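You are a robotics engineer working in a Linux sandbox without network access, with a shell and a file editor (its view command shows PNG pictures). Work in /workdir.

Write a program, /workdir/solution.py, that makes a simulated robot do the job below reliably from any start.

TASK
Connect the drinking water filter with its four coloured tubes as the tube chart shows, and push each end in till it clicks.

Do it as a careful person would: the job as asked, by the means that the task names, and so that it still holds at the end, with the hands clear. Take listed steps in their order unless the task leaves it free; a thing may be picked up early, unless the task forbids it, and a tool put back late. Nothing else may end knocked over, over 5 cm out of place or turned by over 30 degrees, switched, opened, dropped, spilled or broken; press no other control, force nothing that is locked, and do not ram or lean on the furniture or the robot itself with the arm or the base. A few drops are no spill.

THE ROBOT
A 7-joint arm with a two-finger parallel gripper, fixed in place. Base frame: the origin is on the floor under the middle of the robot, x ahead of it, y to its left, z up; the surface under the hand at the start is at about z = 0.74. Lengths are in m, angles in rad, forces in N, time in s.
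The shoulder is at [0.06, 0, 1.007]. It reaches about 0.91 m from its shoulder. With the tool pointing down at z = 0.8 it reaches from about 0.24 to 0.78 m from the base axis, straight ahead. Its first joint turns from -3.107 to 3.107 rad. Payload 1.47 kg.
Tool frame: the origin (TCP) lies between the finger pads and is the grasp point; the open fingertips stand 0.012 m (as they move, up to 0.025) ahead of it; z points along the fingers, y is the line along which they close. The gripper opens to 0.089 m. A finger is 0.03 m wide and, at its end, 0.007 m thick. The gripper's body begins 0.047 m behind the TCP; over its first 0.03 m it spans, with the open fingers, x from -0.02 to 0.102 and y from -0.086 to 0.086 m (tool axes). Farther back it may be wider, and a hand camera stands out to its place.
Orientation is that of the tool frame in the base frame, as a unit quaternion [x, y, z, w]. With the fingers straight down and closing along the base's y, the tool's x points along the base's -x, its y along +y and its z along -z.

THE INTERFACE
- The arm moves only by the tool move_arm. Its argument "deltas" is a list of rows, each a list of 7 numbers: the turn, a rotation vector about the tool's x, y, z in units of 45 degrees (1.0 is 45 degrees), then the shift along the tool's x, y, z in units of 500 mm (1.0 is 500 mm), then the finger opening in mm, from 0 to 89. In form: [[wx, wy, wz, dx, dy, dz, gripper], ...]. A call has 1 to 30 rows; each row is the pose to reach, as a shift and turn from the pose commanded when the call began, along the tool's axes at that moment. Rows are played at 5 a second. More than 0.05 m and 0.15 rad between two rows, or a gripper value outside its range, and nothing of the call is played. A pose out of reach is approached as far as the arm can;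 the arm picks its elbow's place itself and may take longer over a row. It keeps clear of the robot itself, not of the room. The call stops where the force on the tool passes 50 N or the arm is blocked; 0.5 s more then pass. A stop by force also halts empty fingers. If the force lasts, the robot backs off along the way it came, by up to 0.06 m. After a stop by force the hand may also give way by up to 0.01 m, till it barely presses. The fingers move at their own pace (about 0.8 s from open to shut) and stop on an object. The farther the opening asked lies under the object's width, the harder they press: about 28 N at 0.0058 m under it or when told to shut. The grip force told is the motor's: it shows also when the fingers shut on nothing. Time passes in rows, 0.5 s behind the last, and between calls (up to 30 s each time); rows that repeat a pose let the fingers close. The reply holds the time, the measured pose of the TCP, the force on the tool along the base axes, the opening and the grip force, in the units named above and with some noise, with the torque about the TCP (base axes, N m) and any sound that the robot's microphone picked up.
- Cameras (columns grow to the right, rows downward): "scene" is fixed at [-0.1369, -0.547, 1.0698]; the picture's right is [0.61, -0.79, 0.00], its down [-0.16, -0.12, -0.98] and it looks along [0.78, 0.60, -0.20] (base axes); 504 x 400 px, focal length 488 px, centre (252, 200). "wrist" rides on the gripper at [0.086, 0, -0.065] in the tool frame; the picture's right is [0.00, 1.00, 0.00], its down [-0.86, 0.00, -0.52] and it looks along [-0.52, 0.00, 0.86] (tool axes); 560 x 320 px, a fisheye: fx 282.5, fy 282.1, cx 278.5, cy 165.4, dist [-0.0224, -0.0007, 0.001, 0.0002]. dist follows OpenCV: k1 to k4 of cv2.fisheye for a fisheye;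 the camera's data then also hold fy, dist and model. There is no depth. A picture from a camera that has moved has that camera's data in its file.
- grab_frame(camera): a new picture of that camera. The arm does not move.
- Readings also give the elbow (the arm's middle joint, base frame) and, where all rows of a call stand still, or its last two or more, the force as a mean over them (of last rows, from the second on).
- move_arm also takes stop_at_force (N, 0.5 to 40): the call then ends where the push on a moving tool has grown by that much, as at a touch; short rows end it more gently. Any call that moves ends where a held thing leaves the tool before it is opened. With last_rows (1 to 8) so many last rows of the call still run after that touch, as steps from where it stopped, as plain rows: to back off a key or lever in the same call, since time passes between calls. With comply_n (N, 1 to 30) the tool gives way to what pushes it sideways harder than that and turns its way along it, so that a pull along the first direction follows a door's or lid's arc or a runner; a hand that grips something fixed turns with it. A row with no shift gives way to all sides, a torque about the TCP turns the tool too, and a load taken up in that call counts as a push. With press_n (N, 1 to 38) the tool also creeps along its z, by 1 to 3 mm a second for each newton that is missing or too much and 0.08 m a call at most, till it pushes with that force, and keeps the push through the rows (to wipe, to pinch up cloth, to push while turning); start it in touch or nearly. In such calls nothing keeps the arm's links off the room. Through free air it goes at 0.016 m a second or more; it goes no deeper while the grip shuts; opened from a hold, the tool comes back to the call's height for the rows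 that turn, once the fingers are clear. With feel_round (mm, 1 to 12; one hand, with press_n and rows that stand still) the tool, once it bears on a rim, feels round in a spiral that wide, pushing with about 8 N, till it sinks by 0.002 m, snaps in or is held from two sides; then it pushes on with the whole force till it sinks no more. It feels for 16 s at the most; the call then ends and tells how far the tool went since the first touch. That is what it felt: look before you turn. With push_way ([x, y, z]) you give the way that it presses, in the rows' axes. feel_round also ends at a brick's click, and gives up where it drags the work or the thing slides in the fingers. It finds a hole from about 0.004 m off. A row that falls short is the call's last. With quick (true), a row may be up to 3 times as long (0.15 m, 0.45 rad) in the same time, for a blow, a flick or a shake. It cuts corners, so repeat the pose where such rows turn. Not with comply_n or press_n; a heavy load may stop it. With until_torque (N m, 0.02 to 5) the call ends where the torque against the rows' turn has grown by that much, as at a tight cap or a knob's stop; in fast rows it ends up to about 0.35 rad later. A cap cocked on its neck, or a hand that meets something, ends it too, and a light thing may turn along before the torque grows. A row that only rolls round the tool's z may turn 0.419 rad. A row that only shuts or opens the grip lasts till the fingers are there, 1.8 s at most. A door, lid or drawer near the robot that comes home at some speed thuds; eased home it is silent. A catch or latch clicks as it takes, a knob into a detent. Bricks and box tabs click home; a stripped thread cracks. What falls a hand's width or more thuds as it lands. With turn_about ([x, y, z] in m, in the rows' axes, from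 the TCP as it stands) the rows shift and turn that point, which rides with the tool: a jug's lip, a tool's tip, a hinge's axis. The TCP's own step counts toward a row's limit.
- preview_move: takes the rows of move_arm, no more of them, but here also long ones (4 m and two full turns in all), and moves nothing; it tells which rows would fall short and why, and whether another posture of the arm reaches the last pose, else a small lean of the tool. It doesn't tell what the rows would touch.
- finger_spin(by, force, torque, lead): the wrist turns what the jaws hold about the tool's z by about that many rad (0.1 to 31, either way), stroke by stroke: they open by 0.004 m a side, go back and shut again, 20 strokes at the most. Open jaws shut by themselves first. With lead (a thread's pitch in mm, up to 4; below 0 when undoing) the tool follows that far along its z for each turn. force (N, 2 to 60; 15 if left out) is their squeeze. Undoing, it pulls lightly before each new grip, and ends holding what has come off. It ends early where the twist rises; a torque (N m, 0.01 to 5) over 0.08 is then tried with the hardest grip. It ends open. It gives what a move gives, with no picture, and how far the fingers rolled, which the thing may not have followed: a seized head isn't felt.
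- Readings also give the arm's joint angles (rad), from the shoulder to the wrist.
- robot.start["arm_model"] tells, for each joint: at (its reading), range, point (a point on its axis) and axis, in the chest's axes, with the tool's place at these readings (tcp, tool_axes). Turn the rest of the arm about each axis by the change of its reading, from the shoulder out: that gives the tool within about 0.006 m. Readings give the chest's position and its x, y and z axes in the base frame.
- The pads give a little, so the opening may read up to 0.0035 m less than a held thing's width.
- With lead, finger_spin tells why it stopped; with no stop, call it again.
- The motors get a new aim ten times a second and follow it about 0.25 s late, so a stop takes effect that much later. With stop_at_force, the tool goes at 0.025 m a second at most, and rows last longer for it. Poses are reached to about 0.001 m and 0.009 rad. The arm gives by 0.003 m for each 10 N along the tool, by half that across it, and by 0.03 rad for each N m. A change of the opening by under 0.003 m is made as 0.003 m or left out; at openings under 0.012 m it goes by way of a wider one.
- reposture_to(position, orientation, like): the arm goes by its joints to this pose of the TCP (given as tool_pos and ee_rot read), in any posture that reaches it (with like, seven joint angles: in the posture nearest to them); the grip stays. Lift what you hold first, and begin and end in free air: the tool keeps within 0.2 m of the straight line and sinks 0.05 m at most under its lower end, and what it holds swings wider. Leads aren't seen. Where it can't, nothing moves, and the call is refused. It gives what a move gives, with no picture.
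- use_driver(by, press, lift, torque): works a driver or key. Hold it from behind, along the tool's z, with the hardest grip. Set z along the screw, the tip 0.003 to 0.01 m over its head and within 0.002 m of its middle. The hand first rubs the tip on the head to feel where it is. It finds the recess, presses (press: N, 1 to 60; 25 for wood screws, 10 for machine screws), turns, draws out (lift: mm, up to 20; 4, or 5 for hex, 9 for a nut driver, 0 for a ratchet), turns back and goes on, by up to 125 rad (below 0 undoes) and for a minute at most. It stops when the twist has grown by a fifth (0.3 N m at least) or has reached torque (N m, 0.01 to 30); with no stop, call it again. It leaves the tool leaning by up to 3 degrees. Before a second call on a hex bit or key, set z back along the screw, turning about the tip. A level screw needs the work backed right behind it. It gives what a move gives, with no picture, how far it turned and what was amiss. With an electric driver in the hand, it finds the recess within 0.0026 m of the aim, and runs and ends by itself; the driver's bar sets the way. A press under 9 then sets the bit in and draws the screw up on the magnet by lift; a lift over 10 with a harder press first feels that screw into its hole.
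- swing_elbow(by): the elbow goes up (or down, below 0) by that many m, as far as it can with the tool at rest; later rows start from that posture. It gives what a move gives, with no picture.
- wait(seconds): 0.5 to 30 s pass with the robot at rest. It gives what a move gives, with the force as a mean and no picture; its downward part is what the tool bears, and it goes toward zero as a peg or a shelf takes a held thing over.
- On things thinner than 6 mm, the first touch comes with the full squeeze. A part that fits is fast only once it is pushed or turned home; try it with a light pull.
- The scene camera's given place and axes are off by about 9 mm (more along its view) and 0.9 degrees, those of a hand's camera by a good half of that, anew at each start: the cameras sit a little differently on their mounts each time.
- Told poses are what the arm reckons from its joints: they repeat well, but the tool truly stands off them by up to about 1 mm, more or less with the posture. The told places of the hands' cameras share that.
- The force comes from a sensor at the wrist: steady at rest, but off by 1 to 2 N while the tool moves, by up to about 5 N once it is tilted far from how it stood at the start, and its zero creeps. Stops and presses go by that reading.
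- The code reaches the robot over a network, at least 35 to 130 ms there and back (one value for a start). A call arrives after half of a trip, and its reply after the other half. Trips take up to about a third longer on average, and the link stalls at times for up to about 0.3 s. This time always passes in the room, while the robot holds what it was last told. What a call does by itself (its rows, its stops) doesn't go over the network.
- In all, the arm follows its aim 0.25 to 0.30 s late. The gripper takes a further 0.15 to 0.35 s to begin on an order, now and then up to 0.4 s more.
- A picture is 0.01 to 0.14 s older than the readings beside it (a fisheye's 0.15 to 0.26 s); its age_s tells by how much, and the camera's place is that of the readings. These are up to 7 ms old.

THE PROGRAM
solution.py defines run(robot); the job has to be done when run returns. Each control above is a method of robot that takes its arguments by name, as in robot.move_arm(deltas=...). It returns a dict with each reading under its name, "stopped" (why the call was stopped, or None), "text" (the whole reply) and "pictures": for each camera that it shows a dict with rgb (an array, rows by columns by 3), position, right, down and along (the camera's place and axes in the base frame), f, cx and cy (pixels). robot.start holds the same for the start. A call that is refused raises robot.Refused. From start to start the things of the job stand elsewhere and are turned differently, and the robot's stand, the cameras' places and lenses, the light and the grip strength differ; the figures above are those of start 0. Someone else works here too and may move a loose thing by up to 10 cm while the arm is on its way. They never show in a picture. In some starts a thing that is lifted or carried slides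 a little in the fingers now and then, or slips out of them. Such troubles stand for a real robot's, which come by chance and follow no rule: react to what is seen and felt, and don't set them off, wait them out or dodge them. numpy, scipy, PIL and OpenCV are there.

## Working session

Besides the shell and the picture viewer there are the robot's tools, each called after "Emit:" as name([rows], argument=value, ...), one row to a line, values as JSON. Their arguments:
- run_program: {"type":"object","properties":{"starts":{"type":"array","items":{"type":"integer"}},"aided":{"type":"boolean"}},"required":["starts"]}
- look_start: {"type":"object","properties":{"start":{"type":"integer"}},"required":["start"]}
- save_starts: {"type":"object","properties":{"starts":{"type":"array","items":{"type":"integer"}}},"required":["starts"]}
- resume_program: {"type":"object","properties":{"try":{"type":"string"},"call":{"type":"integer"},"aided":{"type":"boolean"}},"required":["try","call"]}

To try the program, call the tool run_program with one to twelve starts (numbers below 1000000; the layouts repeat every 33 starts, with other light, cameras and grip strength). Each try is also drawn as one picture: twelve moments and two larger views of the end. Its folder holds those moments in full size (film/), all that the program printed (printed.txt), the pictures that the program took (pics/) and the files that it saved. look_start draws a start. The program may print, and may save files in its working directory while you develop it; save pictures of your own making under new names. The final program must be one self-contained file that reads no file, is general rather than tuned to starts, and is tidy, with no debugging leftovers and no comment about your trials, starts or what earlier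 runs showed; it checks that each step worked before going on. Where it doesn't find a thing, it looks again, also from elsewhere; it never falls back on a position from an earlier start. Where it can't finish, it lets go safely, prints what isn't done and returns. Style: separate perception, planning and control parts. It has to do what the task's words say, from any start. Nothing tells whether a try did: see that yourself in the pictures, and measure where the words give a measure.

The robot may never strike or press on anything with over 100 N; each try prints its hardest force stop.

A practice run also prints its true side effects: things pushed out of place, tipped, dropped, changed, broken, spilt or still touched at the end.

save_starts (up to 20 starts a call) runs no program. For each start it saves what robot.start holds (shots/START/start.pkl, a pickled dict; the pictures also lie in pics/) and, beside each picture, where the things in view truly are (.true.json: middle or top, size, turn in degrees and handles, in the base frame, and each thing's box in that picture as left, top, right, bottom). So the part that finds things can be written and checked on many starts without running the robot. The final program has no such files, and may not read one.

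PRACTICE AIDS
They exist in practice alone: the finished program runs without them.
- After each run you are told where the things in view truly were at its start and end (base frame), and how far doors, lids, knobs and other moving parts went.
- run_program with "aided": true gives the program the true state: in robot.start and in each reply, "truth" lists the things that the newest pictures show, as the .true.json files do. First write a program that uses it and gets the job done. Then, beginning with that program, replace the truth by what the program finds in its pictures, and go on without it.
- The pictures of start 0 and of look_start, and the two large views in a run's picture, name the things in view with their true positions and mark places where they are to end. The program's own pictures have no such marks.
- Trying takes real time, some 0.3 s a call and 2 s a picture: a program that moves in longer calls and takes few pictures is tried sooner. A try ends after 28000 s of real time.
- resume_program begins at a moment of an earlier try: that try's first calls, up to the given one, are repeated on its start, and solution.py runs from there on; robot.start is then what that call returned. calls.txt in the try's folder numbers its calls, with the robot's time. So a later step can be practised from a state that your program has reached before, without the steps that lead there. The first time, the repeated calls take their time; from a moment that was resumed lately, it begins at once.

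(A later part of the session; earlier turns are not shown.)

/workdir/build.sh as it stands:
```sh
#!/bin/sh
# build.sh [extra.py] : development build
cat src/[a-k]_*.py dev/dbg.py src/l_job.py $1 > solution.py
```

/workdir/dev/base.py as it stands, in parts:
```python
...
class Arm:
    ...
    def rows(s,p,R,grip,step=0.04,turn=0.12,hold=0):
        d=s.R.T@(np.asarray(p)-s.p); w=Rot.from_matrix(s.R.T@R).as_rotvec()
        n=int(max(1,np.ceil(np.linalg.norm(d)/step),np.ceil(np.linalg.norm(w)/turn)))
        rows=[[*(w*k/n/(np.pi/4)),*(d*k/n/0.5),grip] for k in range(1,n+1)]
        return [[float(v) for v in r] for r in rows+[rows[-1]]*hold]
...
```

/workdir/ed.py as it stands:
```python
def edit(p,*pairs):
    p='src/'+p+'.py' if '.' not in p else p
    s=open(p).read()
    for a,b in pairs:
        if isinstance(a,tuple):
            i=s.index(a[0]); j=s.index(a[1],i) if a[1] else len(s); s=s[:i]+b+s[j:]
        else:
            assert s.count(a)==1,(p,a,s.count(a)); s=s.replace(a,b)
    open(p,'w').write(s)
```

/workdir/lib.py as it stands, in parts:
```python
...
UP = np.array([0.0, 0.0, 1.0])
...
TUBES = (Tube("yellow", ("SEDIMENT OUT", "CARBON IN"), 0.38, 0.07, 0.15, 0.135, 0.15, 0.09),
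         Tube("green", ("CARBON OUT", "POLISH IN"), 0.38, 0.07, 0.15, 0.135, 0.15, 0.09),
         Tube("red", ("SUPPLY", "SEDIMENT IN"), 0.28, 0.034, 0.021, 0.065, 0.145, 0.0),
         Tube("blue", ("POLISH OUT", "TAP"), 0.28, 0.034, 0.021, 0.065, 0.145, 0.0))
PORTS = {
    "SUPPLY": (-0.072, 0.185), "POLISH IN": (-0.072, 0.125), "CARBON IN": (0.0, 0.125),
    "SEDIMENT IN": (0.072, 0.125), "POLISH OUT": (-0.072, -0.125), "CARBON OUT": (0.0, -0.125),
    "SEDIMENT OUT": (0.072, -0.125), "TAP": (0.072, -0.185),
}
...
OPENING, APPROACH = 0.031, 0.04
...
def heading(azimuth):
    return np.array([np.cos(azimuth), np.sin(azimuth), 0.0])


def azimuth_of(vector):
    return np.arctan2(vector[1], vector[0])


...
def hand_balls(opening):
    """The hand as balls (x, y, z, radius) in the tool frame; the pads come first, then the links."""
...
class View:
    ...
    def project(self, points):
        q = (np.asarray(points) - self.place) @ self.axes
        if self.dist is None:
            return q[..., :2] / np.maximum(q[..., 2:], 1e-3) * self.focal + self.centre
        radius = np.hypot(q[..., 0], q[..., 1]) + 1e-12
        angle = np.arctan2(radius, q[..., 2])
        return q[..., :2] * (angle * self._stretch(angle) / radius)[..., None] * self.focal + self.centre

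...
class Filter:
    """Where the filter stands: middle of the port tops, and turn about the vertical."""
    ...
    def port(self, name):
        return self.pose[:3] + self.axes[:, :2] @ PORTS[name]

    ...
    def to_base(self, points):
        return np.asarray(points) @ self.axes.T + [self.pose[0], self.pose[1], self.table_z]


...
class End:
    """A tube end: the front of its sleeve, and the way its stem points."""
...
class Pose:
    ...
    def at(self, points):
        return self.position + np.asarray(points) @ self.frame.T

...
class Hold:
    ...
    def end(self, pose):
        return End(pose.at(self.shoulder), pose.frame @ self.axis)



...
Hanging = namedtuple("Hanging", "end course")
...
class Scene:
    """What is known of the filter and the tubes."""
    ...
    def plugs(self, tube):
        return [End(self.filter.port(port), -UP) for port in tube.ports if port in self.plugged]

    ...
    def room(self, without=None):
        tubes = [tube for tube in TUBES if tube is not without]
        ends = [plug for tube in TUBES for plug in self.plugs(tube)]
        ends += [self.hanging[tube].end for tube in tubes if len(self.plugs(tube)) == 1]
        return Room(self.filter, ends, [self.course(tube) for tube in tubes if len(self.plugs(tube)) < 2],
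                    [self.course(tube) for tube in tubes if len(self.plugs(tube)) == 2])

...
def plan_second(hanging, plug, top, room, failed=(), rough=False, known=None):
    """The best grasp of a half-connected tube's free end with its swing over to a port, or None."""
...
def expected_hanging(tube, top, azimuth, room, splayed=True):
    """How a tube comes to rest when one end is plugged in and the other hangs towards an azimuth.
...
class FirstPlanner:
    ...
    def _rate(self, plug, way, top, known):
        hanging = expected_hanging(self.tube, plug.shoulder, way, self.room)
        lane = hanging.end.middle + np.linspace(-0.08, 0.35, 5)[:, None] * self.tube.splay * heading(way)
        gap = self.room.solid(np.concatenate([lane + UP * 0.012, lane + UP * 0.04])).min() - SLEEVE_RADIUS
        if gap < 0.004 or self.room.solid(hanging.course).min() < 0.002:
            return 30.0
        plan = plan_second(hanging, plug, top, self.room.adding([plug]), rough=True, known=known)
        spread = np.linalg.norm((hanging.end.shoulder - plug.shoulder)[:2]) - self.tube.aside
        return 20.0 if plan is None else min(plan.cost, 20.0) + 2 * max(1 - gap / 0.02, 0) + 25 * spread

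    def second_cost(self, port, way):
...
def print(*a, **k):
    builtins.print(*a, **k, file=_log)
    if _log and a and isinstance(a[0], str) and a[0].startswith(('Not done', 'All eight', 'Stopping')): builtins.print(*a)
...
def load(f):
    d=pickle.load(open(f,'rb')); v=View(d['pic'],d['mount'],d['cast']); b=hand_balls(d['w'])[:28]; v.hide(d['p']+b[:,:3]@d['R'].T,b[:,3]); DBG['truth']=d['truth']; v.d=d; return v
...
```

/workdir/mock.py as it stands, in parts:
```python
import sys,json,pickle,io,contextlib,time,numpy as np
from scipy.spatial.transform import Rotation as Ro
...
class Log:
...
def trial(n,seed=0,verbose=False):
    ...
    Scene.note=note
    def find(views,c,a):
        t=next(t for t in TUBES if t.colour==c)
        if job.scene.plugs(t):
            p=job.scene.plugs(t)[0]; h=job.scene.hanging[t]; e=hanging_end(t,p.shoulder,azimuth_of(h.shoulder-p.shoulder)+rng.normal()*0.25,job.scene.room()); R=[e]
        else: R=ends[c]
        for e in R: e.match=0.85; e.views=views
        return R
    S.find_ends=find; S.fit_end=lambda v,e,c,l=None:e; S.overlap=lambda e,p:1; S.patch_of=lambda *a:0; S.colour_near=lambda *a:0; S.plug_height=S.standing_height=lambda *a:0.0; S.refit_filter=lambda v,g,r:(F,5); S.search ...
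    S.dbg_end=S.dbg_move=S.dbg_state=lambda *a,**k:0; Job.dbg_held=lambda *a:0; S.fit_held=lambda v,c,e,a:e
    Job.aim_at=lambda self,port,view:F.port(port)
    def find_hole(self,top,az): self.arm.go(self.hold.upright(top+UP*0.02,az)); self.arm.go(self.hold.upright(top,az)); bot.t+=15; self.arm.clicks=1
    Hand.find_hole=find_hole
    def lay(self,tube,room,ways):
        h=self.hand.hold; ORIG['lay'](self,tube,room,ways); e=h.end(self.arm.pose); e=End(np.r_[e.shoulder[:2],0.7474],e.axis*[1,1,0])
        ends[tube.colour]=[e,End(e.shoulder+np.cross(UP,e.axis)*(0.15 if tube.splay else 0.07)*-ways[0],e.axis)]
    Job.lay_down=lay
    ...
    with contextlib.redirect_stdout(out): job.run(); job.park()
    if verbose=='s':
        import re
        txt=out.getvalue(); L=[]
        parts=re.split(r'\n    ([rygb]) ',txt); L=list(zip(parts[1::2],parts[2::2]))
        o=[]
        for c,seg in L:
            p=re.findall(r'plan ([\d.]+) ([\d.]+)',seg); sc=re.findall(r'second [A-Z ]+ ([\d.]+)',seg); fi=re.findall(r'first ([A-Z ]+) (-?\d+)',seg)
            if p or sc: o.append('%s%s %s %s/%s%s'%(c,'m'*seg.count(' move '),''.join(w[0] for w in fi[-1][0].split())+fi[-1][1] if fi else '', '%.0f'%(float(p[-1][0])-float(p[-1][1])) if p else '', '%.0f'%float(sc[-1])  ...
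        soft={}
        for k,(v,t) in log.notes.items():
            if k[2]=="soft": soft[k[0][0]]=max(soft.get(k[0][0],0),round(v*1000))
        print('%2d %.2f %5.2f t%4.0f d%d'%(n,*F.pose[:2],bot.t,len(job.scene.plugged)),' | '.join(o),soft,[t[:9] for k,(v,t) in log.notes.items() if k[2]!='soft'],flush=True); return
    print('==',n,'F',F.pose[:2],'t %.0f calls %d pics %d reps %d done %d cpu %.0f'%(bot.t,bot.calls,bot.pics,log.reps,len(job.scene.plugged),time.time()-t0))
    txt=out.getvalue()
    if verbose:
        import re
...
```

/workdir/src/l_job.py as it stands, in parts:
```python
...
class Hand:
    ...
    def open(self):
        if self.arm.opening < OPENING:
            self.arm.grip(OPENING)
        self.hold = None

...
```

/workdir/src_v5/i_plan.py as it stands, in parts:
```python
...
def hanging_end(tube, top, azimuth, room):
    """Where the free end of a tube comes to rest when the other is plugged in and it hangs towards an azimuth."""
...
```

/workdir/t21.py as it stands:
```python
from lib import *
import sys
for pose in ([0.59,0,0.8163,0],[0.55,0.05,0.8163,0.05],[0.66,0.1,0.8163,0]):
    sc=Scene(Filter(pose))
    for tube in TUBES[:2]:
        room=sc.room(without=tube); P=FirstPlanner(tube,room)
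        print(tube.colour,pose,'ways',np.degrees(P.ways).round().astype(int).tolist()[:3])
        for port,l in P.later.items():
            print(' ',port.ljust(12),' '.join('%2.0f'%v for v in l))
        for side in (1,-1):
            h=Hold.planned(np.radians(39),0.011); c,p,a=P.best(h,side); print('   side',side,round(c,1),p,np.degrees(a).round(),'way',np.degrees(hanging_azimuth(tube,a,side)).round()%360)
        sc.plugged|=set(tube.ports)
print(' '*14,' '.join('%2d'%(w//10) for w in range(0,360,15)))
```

```bash
cd /workdir && python3 - <<'E'
from ed import edit
edit('i_plan',('''        lane = hanging.end.middle + np.linspace(-0.08, 0.35, 5)[:, None] * self.tube.splay * heading(way)
''','''        spread = np.linalg.norm((hanging.end.shoulder - plug.shoulder)[:2]) - self.tube.aside
        lane = hanging.end.middle + np.linspace(-0.6 * spread - 0.08 * self.tube.splay, 0.35 * self.tube.splay, 8)[:, None] * heading(way)
'''),('''known=known)
        spread = np.linalg.norm((hanging.end.shoulder - plug.shoulder)[:2]) - self.tube.aside
''','''known=known)
'''))
edit('mock.py',("h=job.scene.hanging[t]; e=hanging_end(t,p.shoulder,azimuth_of(h.shoulder-p.shoulder)+rng.normal()*0.25,job.scene.room()); R=[e]","R=[REAL[c].end]"),
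("    S.find_ends=find;","""    REAL={}
    def trace(views,c,top,a):
        t=next(t for t in TUBES if t.colour==c); h=job.scene.hanging[t]
        REAL[c]=expected_hanging(t,top,azimuth_of(h.end.shoulder-top)+rng.normal()*float(os.environ.get('DEV',0.25))*(c not in REAL),job.scene.room(),rng.random()<0.8); C=REAL[c].course
        return np.concatenate([np.linspace(a,b,3) for k in (1,4) for a,b in zip(C[k*24:k*24+23],C[k*24+1:k*24+24])])
    S.trace_tube=trace
    S.find_ends=find;"""),("def lay(self,tube,room,ways):","def lay(self,tube,room,ways,lead):"),("ORIG['lay'](self,tube,room,ways)","ORIG['lay'](self,tube,room,ways,lead)"),("import sys,","import os,sys,"),
("'m'*seg.count(' move ')","'m'*seg.count(' move ')+'R'*seg.count(' rearrange')+'S'*seg.count(' swivel')"))
E
sh mklib.sh; python3 t21.py | head -16; sh build.sh; (python3 mock.py s 0 1 2 3 4 5 > m1.txt 2>&1 &) ; DEV=0.7 python3 mock.py s 6 7 8 9 10 11; sleep 5; cat m1.txt
```

```text
yellow [0.59, 0, 0.8163, 0] ways [0, 15, 30]
  SEDIMENT OUT 30 30 30 30 30 30 30 30 30 30 30 30 24 11  4  4 10 23 30 28 25 28 30 30
  CARBON IN    30 30 23 10  3  2  2  9 23 30 24 18 24 30 30 30 30 30 30 30 30 30 30 30
   side 1 4.1 CARBON IN 172.0 way 58.0
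   side -1 3.2 CARBON IN -53.0 way 62.0
green [0.59, 0, 0.8163, 0] ways [0, 15, 30]
  CARBON OUT   30 30 30 30 30 30 30 30 30 30 30 30 24 11  4  8 17 21 21 23 28 30 30 30
  POLISH IN    28 24 22 22 24 28 30 28 20 11  6  4  2  3  3 10 23 30 30 30 30 30 30 30
   side 1 6.9 POLISH IN -98.0 way 148.0
   side -1 2.6 POLISH IN 75.0 way 190.0
yellow [0.55, 0.05, 0.8163, 0.05] ways [0, 15, 30]
  SEDIMENT OUT 30 30 30 30 30 30 30 30 30 30 30 30 24 11  4  4 10 23 30 24 17 24 30 30
  CARBON IN    30 30 23 10  3  2  2  9 23 30 24 17 24 30 30 30 30 30 30 30 30 30 30 30
   side 1 3.0 CARBON IN 180.0 way 65.0
   side -1 2.5 CARBON IN -45.0 way 70.0
green [0.55, 0.05, 0.8163, 0.05] ways [0, 15, 30]
 7 0.62  0.11 t 717 d8 y CI180 4/4 | gRS PI-90 7/4 | rm S165 7/6 | bm PO-150 1/0 {'g': 4, 'b': 12} []
 8 0.61  0.09 t 768 d8 y CI180 4/1 | gm PI90 4/3 | rm S165 6/6 | bm PO-150 1/1 {'b': 18} []
 9 0.56 -0.00 t 694 d8 y CI180 4/2 | g PI75 4/3 | rm S150 2/1 | bm PO-158 2/1 {} []
10 0.63  0.11 t 848 d8 ymRS CI180 4/2 | g PI98 5/2 | rmRS S165 10/8 | bm PO-150 1/1 {} []
11 0.54  0.01 t 740 d8 y CI-45 3/1 | gm PI-98 9/4 | r S150 2/2 | bRRSS PO-150 1/11 {'b': 6} ['solid -8']
 0 0.55  0.04 t 732 d8 ym CI-45 3/1 | g PI82 6/3 | rm S165 3/2 | bm PO-150 1/0 {} ['limit q7']
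 1 0.59 -0.00 t 667 d8 y CI172 5/1 | g PI75 3/2 | rm S158 3/2 | bm PO-158 2/1 {} []
 2 0.55  0.05 t 717 d8 ym CI-38 3/1 | g PI90 5/4 | rm S165 3/2 | b T-90 3/0 {} ['limit q7']
 3 0.55  0.05 t 660 d8 y CI180 4/1 | g PI90 5/3 | r S165 3/2 | bm PO-150 1/1 {} ['limit q1', 'OOR q [ 3', 'limit q1', 'OOR q [ 3']
 4 0.55  0.01 t 612 d8 y CI180 4/1 | g PI82 6/5 | r S150 2/2 | b PO-150 2/1 {} ['OOR q [-0']
```

```bash
cd /workdir && sed -i 's/^CAP = .*/CAP = 230/' dev/dbg.py && sh build.sh
```

```text
(no output)
```

Emit:
run_program(starts=[16,22,28], aided=true)

```text
start 16: the program ran to its end; ended at 231 s after 105 calls; force stops 0; side effects: purifier yellow tube a is still touched; picture: runs/022_start16/film.png
truly, at the start (base frame, m): red tube middle [0.472, -0.364, 0.744]; red tube end middle [0.372, -0.35, 0.747], turned -86.0 degrees; red tube end middle [0.376, -0.394, 0.747], turned -86.0 degrees; yellow tube middle [0.479, 0.173, 0.744]; yellow tube end middle [0.372, 0.15, 0.747], turned -95.0 degrees; yellow tube end middle [0.368, 0.106, 0.747], turned -95.0 degrees; green tube middle [0.468, -0.238, 0.751]; green tube end middle [0.4, -0.175, 0.747], turned -64.0 degrees; green tube end middle [0.419, -0.214, 0.747], turned -63.0 degrees; blue tube middle [0.514, 0.276, 0.744]; blue tube end middle [0.421, 0.314, 0.747], turned -99.0 degrees; blue tube end middle [0.414, 0.27, 0.747], turned -99.0 degrees; drinking water filter middle [0.593, -0.052, 0.778], turned -90.0 degrees
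truly, at the end (base frame, m): red tube middle [0.472, -0.364, 0.744]; red tube end middle [0.372, -0.35, 0.747], turned -86.0 degrees; red tube end middle [0.376, -0.394, 0.747], turned -86.0 degrees; yellow tube middle [0.605, -0.058, 0.908]; yellow tube end middle [0.666, -0.177, 0.826], turned 20.0 degrees; yellow tube end middle [0.593, 0.072, 0.822], turned -134.0 degrees; green tube middle [0.468, -0.238, 0.751]; green tube end middle [0.4, -0.175, 0.747], turned -64.0 degrees; green tube end middle [0.419, -0.214, 0.747], turned -63.0 degrees; blue tube middle [0.514, 0.276, 0.744]; blue tube end middle [0.421, 0.314, 0.747], turned -99.0 degrees; blue tube end middle [0.414, 0.27, 0.747], turned -99.0 degrees; drinking water filter middle [0.593, -0.052, 0.778], turned -90.0 degrees; tube chart middle [0.836, 0.041, 0.873], turned -88.0 degrees
Stopping: cap ['yellow tube in SEDIMENT OUT', 'green tube in CARBON OUT', 'green tube in POLISH IN', 'red tube in SUPPLY', 'red tube in SEDIMENT IN', 'blue tube in POLISH OUT', 'blue tube in TAP']

start 22: the program ran to its end; ended at 233 s after 90 calls; force stops 0; side effects: none; picture: runs/022_start22/film.png
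truly, at the start (base frame, m): red tube middle [0.582, -0.344, 0.744]; red tube end middle [0.482, -0.353, 0.747], turned -72.0 degrees; red tube end middle [0.495, -0.395, 0.747], turned -72.0 degrees; yellow tube middle [0.802, 0.214, 0.744]; yellow tube end middle [0.7, 0.244, 0.747], turned -126.0 degrees; yellow tube end middle [0.674, 0.209, 0.747], turned -126.0 degrees; green tube middle [0.571, -0.262, 0.755]; green tube end middle [0.45, -0.216, 0.747], turned -97.0 degrees; green tube end middle [0.446, -0.259, 0.747], turned -97.0 degrees; blue tube middle [0.54, 0.203, 0.744]; blue tube end middle [0.441, 0.224, 0.747], turned -89.0 degrees; blue tube end middle [0.442, 0.18, 0.747], turned -89.0 degrees; drinking water filter middle [0.61, -0.054, 0.778], turned -92.0 degrees
truly, at the end (base frame, m): red tube middle [0.582, -0.344, 0.744]; red tube end middle [0.482, -0.353, 0.747], turned -72.0 degrees; red tube end middle [0.495, -0.395, 0.747], turned -72.0 degrees; yellow tube middle [0.675, 0.116, 0.878]; yellow tube end middle [0.615, 0.072, 0.822], turned -145.0 degrees; yellow tube end middle [0.655, 0.172, 0.755], turned -153.0 degrees; green tube middle [0.571, -0.262, 0.755]; green tube end middle [0.45, -0.216, 0.747], turned -97.0 degrees; green tube end middle [0.446, -0.259, 0.747], turned -97.0 degrees; blue tube middle [0.539, 0.206, 0.744]; blue tube end middle [0.441, 0.224, 0.747], turned -87.0 degrees; blue tube end middle [0.442, 0.179, 0.747], turned -88.0 degrees; drinking water filter middle [0.61, -0.054, 0.778], turned -92.0 degrees; tube chart middle [0.904, -0.011, 0.873], turned -92.0 degrees
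Stopping: cap ['yellow tube in SEDIMENT OUT', 'green tube in CARBON OUT', 'green tube in POLISH IN', 'red tube in SUPPLY', 'red tube in SEDIMENT IN', 'blue tube in POLISH OUT', 'blue tube in TAP']

start 28: the program ran to its end; ended at 236 s after 93 calls; force stops 0; side effects: none; picture: runs/022_start28/film.png
truly, at the start (base frame, m): red tube middle [0.66, -0.32, 0.744]; red tube end middle [0.572, -0.272, 0.747], turned -106.0 degrees; red tube end middle [0.559, -0.314, 0.747], turned -106.0 degrees; yellow tube middle [0.46, 0.245, 0.749]; yellow tube end middle [0.394, 0.241, 0.747], turned -129.0 degrees; yellow tube end middle [0.367, 0.206, 0.747], turned -128.0 degrees; green tube middle [0.611, -0.239, 0.744]; green tube end middle [0.485, -0.219, 0.747], turned -95.0 degrees; green tube end middle [0.481, -0.263, 0.747], turned -95.0 degrees; blue tube middle [0.534, 0.376, 0.744]; blue tube end middle [0.441, 0.413, 0.747], turned -99.0 degrees; blue tube end middle [0.434, 0.369, 0.747], turned -99.0 degrees
truly, at the end (base frame, m): red tube middle [0.66, -0.32, 0.744]; red tube end middle [0.572, -0.272, 0.747], turned -106.0 degrees; red tube end middle [0.559, -0.314, 0.747], turned -106.0 degrees; yellow tube middle [0.643, 0.248, 0.833]; yellow tube end middle [0.629, 0.285, 0.75], turned -162.0 degrees; yellow tube end middle [0.592, 0.175, 0.823], turned -131.0 degrees; green tube middle [0.611, -0.239, 0.744]; green tube end middle [0.485, -0.219, 0.747], turned -95.0 degrees; green tube end middle [0.481, -0.263, 0.747], turned -95.0 degrees; blue tube middle [0.534, 0.376, 0.744]; blue tube end middle [0.441, 0.413, 0.747], turned -99.0 degrees; blue tube end middle [0.434, 0.369, 0.747], turned -99.0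 degrees; drinking water filter middle [0.581, 0.051, 0.778], turned -95.0 degrees; tube chart middle [0.827, 0.032, 0.873], turned -91.0 degrees
Stopping: cap ['yellow tube in SEDIMENT OUT', 'green tube in CARBON OUT', 'green tube in POLISH IN', 'red tube in SUPPLY', 'red tube in SEDIMENT IN', 'blue tube in POLISH OUT', 'blue tube in TAP']
```

```bash
cd /workdir; for s in 16 22 28; do echo == $s; python3 lg.py 022_start$s | sed -n '/PLUGGED/,$p' | cut -c1-150; done
cat > cl.py <<'E'
import sys,glob,pickle
from lib import *
# cl.py scale (run state colour pic pic ...)... : cloud over pictures
k=float(sys.argv[1]); rows=[]
for a in sys.argv[2:]:
    r,st,col,*ns=a.split(','); s=pickle.load(open(f'runs/{r}/state{int(st):02d}.pk','rb')); sh,ax,C=s['hanging'][col]; row=[]
    for n in ns:
        v=load(glob.glob(f'runs/{r}/{int(n):03d}_*.pkl')[0]); im=cv2.resize(v.rgb[...,::-1],None,fx=k,fy=k,interpolation=cv2.INTER_CUBIC)
        for p in ((v.project(C)+0.5)*k).astype(int): cv2.circle(im,tuple(map(int,p)),0,(255,0,255),-1)
        a,b=((v.project(np.array([sh,sh-0.025*ax]))+0.5)*k).astype(int); cv2.line(im,tuple(map(int,a)),tuple(map(int,b)),(255,255,0),1); row.append(im)
    rows.append(np.hstack(row))
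cv2.imwrite('viz/a.png',np.vstack(rows))
E
grep -c . runs/022_start16/log.txt; grep "STATE\|trace$" runs/022_start*/log.txt | cut -c6- | tr '\n' ';' | sed 's/log.txt//g; s/call None//g; s/022_start//g'
```

```text
== 16
 112 p12 PLUGGED yellow CARBON IN 1 0.001
 126 p15 traced 3 635
 139 p17 END found4 yellow m0.74 [0.698 0.1707 0.7527] e [0.7 -1.4 -0.9] tilt 35
 156 p19 END found4 yellow m0.76 [0.6973 0.1711 0.7528] e [0.1 -0.9 -0.7] tilt 35
 156 p19 cost ((3.3), (2.3))
 156 p19 second SEDIMENT OUT 3.3 2.3 lean 52 [75. -26. -28.] round -118 to -120
 213 p21 touch [0. 0.] 0.0
 217 p21 touch [2. 0.] 0.0
 221 p21 touch [-2. 0.] 3.7
 230 p21Stopping: cap ['yellow tube in SEDIMENT OUT', 'green tube in CARBON OUT', 'green tube in POLISH IN', 'red tube in SUPPLY', 'red tube in SEDIME
== 22
 161 p15 PLUGGED yellow CARBON IN 1 0.0005
 t=163.8 [0.5177 0.0715 1.085] [174 -1 0] q [0.4 0.6 -0.6 0.9 -2.8 -1.7 0.1] el 1.22 OOR row 6 (row 6: joint 6 at its end (1 is at the shoulder); shor
 182 p18 traced 3 1182
 198 p20 END found4 yellow m0.78 [0.6496 0.1752 0.7515] e [-0.2 -0.8 0.] tilt 49
 198 p20 cost ((12.2), (11.0))
 198 p20 rearrange way 84 later 30.0 [-0.025 -0.003 0.005] None
 198 p20 swivel [-90. -142.5]
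 230 p21Stopping: cap ['yellow tube in SEDIMENT OUT', 'green tube in CARBON OUT', 'green tube in POLISH IN', 'red tube in SUPPLY', 'red tube in SEDIME
== 28
  98 p12 PLUGGED yellow CARBON IN 1 0.002
 118 p15 traced 3 1272
 133 p17 END found4 yellow m0.72 [0.6247 0.2904 0.7484] e [-2.1 0.6 1.1] tilt 71
 148 p19 END found5 yellow m0.77 [0.6255 0.2906 0.7484] e [-1.3 0.9 1.1] tilt 71
 148 p19 cost ((14.8), (13.5))
 148 p19 rearrange way 93 later 30.0 [-0.037 -0.044 0.02] None
 148 p19 swivel [165. 112.5]
 193 p22 traced 3 1180
 210 p24 END found4 yellow m0.73 [0.6287 0.2897 0.7483] e [-1.6 -0.2 0.2] tilt 69
 226 p26 END found4 yellow m0.72 [0.6297 0.2891 0.7477] e [-0.9 -0.6 -0.1] tilt 69
 226 p26 cost ((9.7), (8.4))
 226 p26 second SEDIMENT OUT 9.7 8.4 lean 39 [79. 27. -10.] round -150 to -158
 226 p26Stopping: cap ['yellow tube in SEDIMENT OUT', 'green tube in CARBON OUT', 'green tube in POLISH IN', 'red tube in SUPPLY', 'red tube in SEDIME
205
16/: STATE 1 ;16/: STATE 2 ;16/:   pic 13 trace;16/:   pic 14 trace;16/:   pic 15 trace;16/: STATE 3 ;22/: STATE 1 ;22/: STATE 2 ;22/:   pic 16 trace;22/:   pic 17 trace;22/:   pic 18 trace;22/: STATE 3 ;22/:   pic 21 trace;28/: STATE 1 ;28/: STATE 2 ;28/:   pic 13 trace;28/:   pic 14 trace;28/:   pic 15 trace;28/: STATE 3 ;28/:   pic 20 trace;28/:   pic 21 trace;28/:   pic 22 trace;28/: STATE 4 ;
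```

```bash
cd /workdir && python3 cl.py 1.05 022_start16,3,yellow,13,14,15 022_start22,3,yellow,16,17,18 022_start28,3,yellow,13,14,15; python3 lg.py 022_start22 158 170 | cut -c1-220
```

```text
 t=161.4 [0.5378 0.0764 0.912] [177 -38 0] err [0.3 0.1 1.3] F [-0.7, 0.1, 0.8] w 0.0308 q [1.6 0.4 -1.6 2.2 -2.1 -0.4 -0.7] el 1.28
 pic 15 confirm
 plug yellow 0.87 0.5
 PLUGGED yellow CARBON IN 1 0.0005
 END plug yellow m0.00 [0.6144 0.0718 0.8166] az+90 -90 tilt 0.0 err [0.4 0.8 -0.] true yaw -95.0 tilt 1
 STATE 2 call None
 t=163.8 [0.5177 0.0715 1.085] [174 -1 0] err [3.5 -1. -5.] F [0.0, -0.6, -0.2] w 0.0308 q [0.4 0.6 -0.6 0.9 -2.8 -1.7 0.1] el 1.22 OOR row 6 (row 6: joint 6 at its end (1 is at the shoulder); short by 0.007 m and 0.035 
 reposture
 t=169.2 [0.491 0.1605 1.0903] [157 0 0] err [-0.1 0.1 0.3] F [0.3, -0.1, 0.0] w 0.0308 q [0.5 -0.1 -0.1 1.8 -0. 1.4 -2.4] el 1.30
```

View /workdir/viz/a.png

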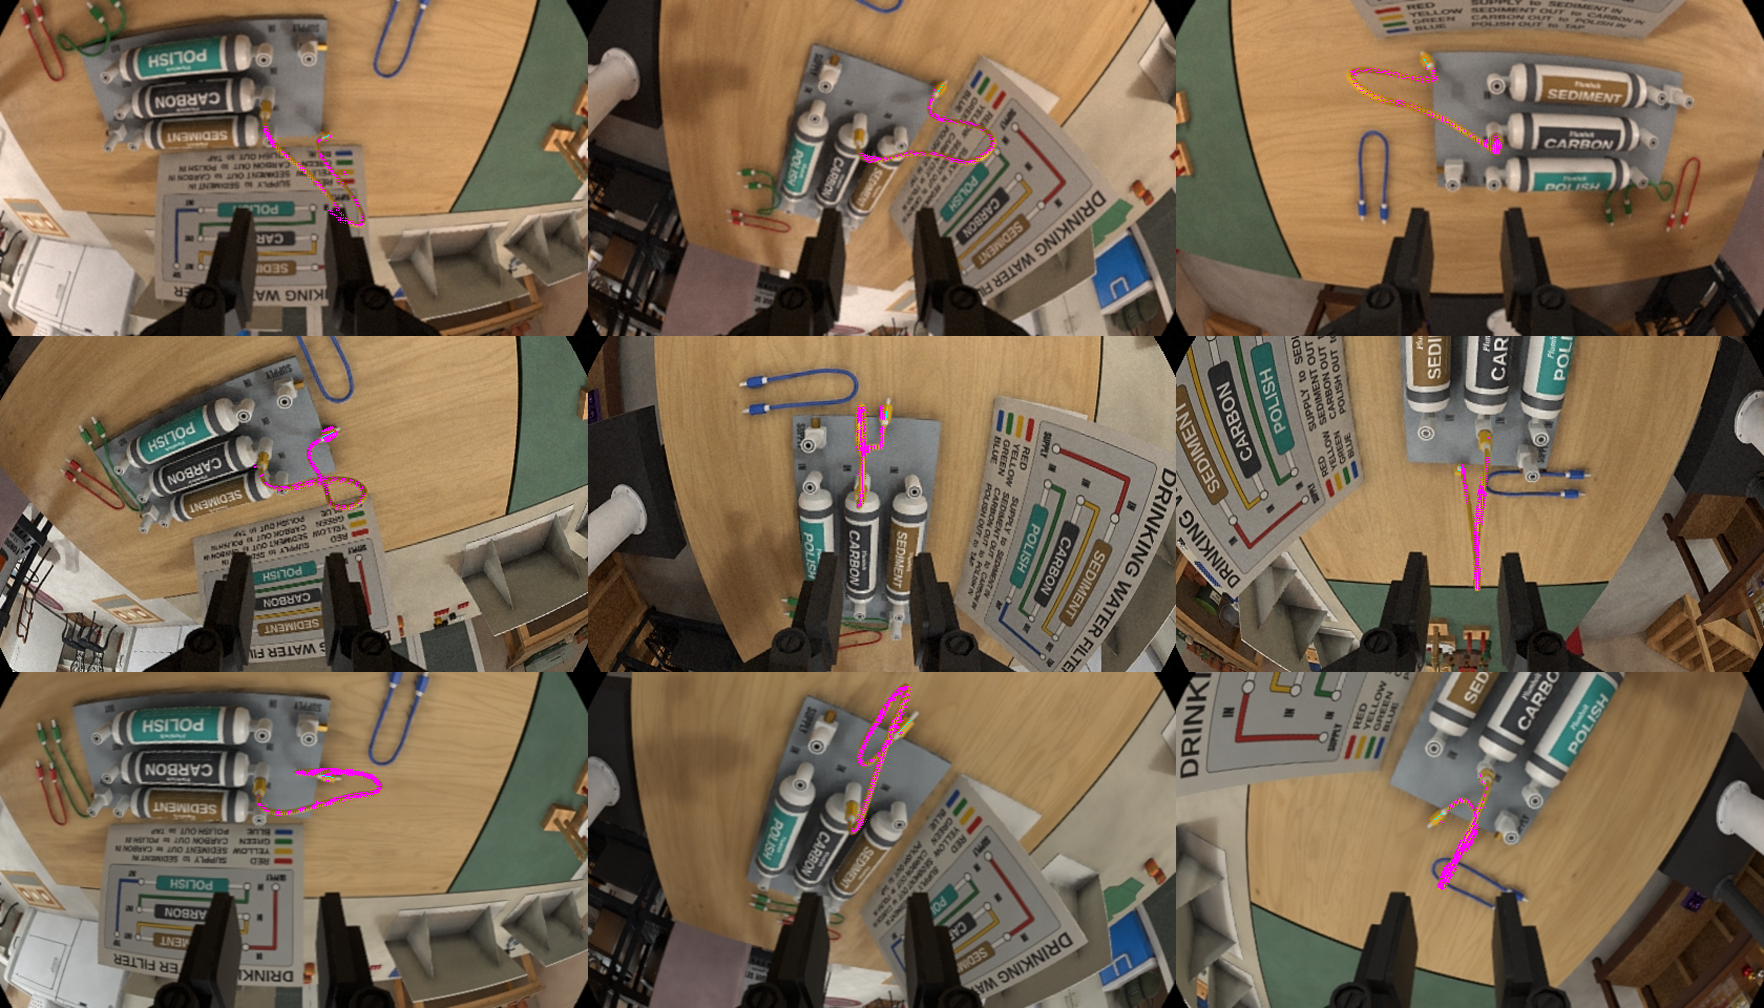

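```bash
cd /workdir && cat > sv.py <<'E'
import sys,glob,pickle
from lib import *
def scene_of(r,st):
    s=pickle.load(open(f'runs/{r}/state{int(st):02d}.pk','rb')); sc=Scene(Filter(s['pose'])); sc.plugged=s['plugged']
    for t in TUBES:
        if t.colour in s['hanging']: sh,ax,C=s['hanging'][t.colour]; sc.hanging[t]=Hanging(End(sh,ax),C)
    return sc
def draw(sc,t,pose=None,K=1100):
    (e,C),plug=sc.hanging[t],sc.plugs(t)[0]; out=heading(azimuth_of(C.mean(0)-plug.shoulder)); lat=np.cross(UP,out); ims=[]
    for a,b,o in ((out,UP,(70,200)),(out,lat,(70,140))):
        im=np.full((290,280,3),255,np.uint8); f=lambda P:np.c_[o[0]+(np.atleast_2d(P)-plug.shoulder)@a*K,o[1]-(np.atleast_2d(P)-plug.shoulder)@b*K].astype(int)
        if b is UP: cv2.line(im,(0,o[1]+int(.0763*K)),(280,o[1]+int(.0763*K)),(0,0,0))
        else:
            cv2.polylines(im,[f(sc.filter.to_base([[x*.112,y*.215,0] for x,y in((1,1),(1,-1),(-1,-1),(-1,1))])).astype(np.int32)],True,(0,0,0))
            for p in PORTS: cv2.circle(im,tuple(map(int,f(sc.filter.port(p))[0])),int(.0105*K),(0,0,0))
        if pose:
            B=hand_balls(OPENING)
            for p,r in zip(f(pose.at(B[:,:3])),B[:,3]): cv2.circle(im,tuple(map(int,p)),int(r*K),(200,200,200))
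        for p in f(C): cv2.circle(im,tuple(map(int,p)),1,(255,0,255),-1)
        for q in (e,plug):
            u=f([q.shoulder+q.axis*.016,q.shoulder,q.shoulder-.025*q.axis]); cv2.line(im,tuple(map(int,u[0])),tuple(map(int,u[1])),(0,0,255),2); cv2.line(im,tuple(map(int,u[1])),tuple(map(int,u[2])),(0,150,0),6)
        ims.append(im)
    return np.vstack(ims)
if __name__=='__main__':
    ims=[]
    for a in sys.argv[1:]:
        r,st,col=a.split(','); sc=scene_of(r,st); t=next(t for t in TUBES if t.colour[0]==col[0]); port=next(p for p in t.ports if p not in sc.plugged)
        p=plan_second(sc.hanging[t],sc.plugs(t)[0],sc.filter.port(port),sc.room(without=t))
        print(a,p and '%.1f g%.1f lean %.0f %s'%(p.cost,p.grasp.cost,np.degrees(p.grasp.hold.lean),np.degrees(p.grasp.pose.angles).round()))
        ims.append(draw(sc,t,p and p.grasp.pose))
    cv2.imwrite('viz/a.png',np.hstack(ims))
E
python3 sv.py 022_start16,3,y 022_start22,3,y 022_start28,3,y 022_start28,4,y
```

```text
022_start16,3,y 3.3 g2.3 lean 52 [ 75. -26. -28.]
022_start22,3,y 12.2 g11.0 lean 60 [ 74. -11.   8.]
022_start28,3,y 14.8 g13.5 lean 52 [ 75.  18. -10.]
022_start28,4,y 9.7 g8.4 lean 39 [ 79.  27. -10.]
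```

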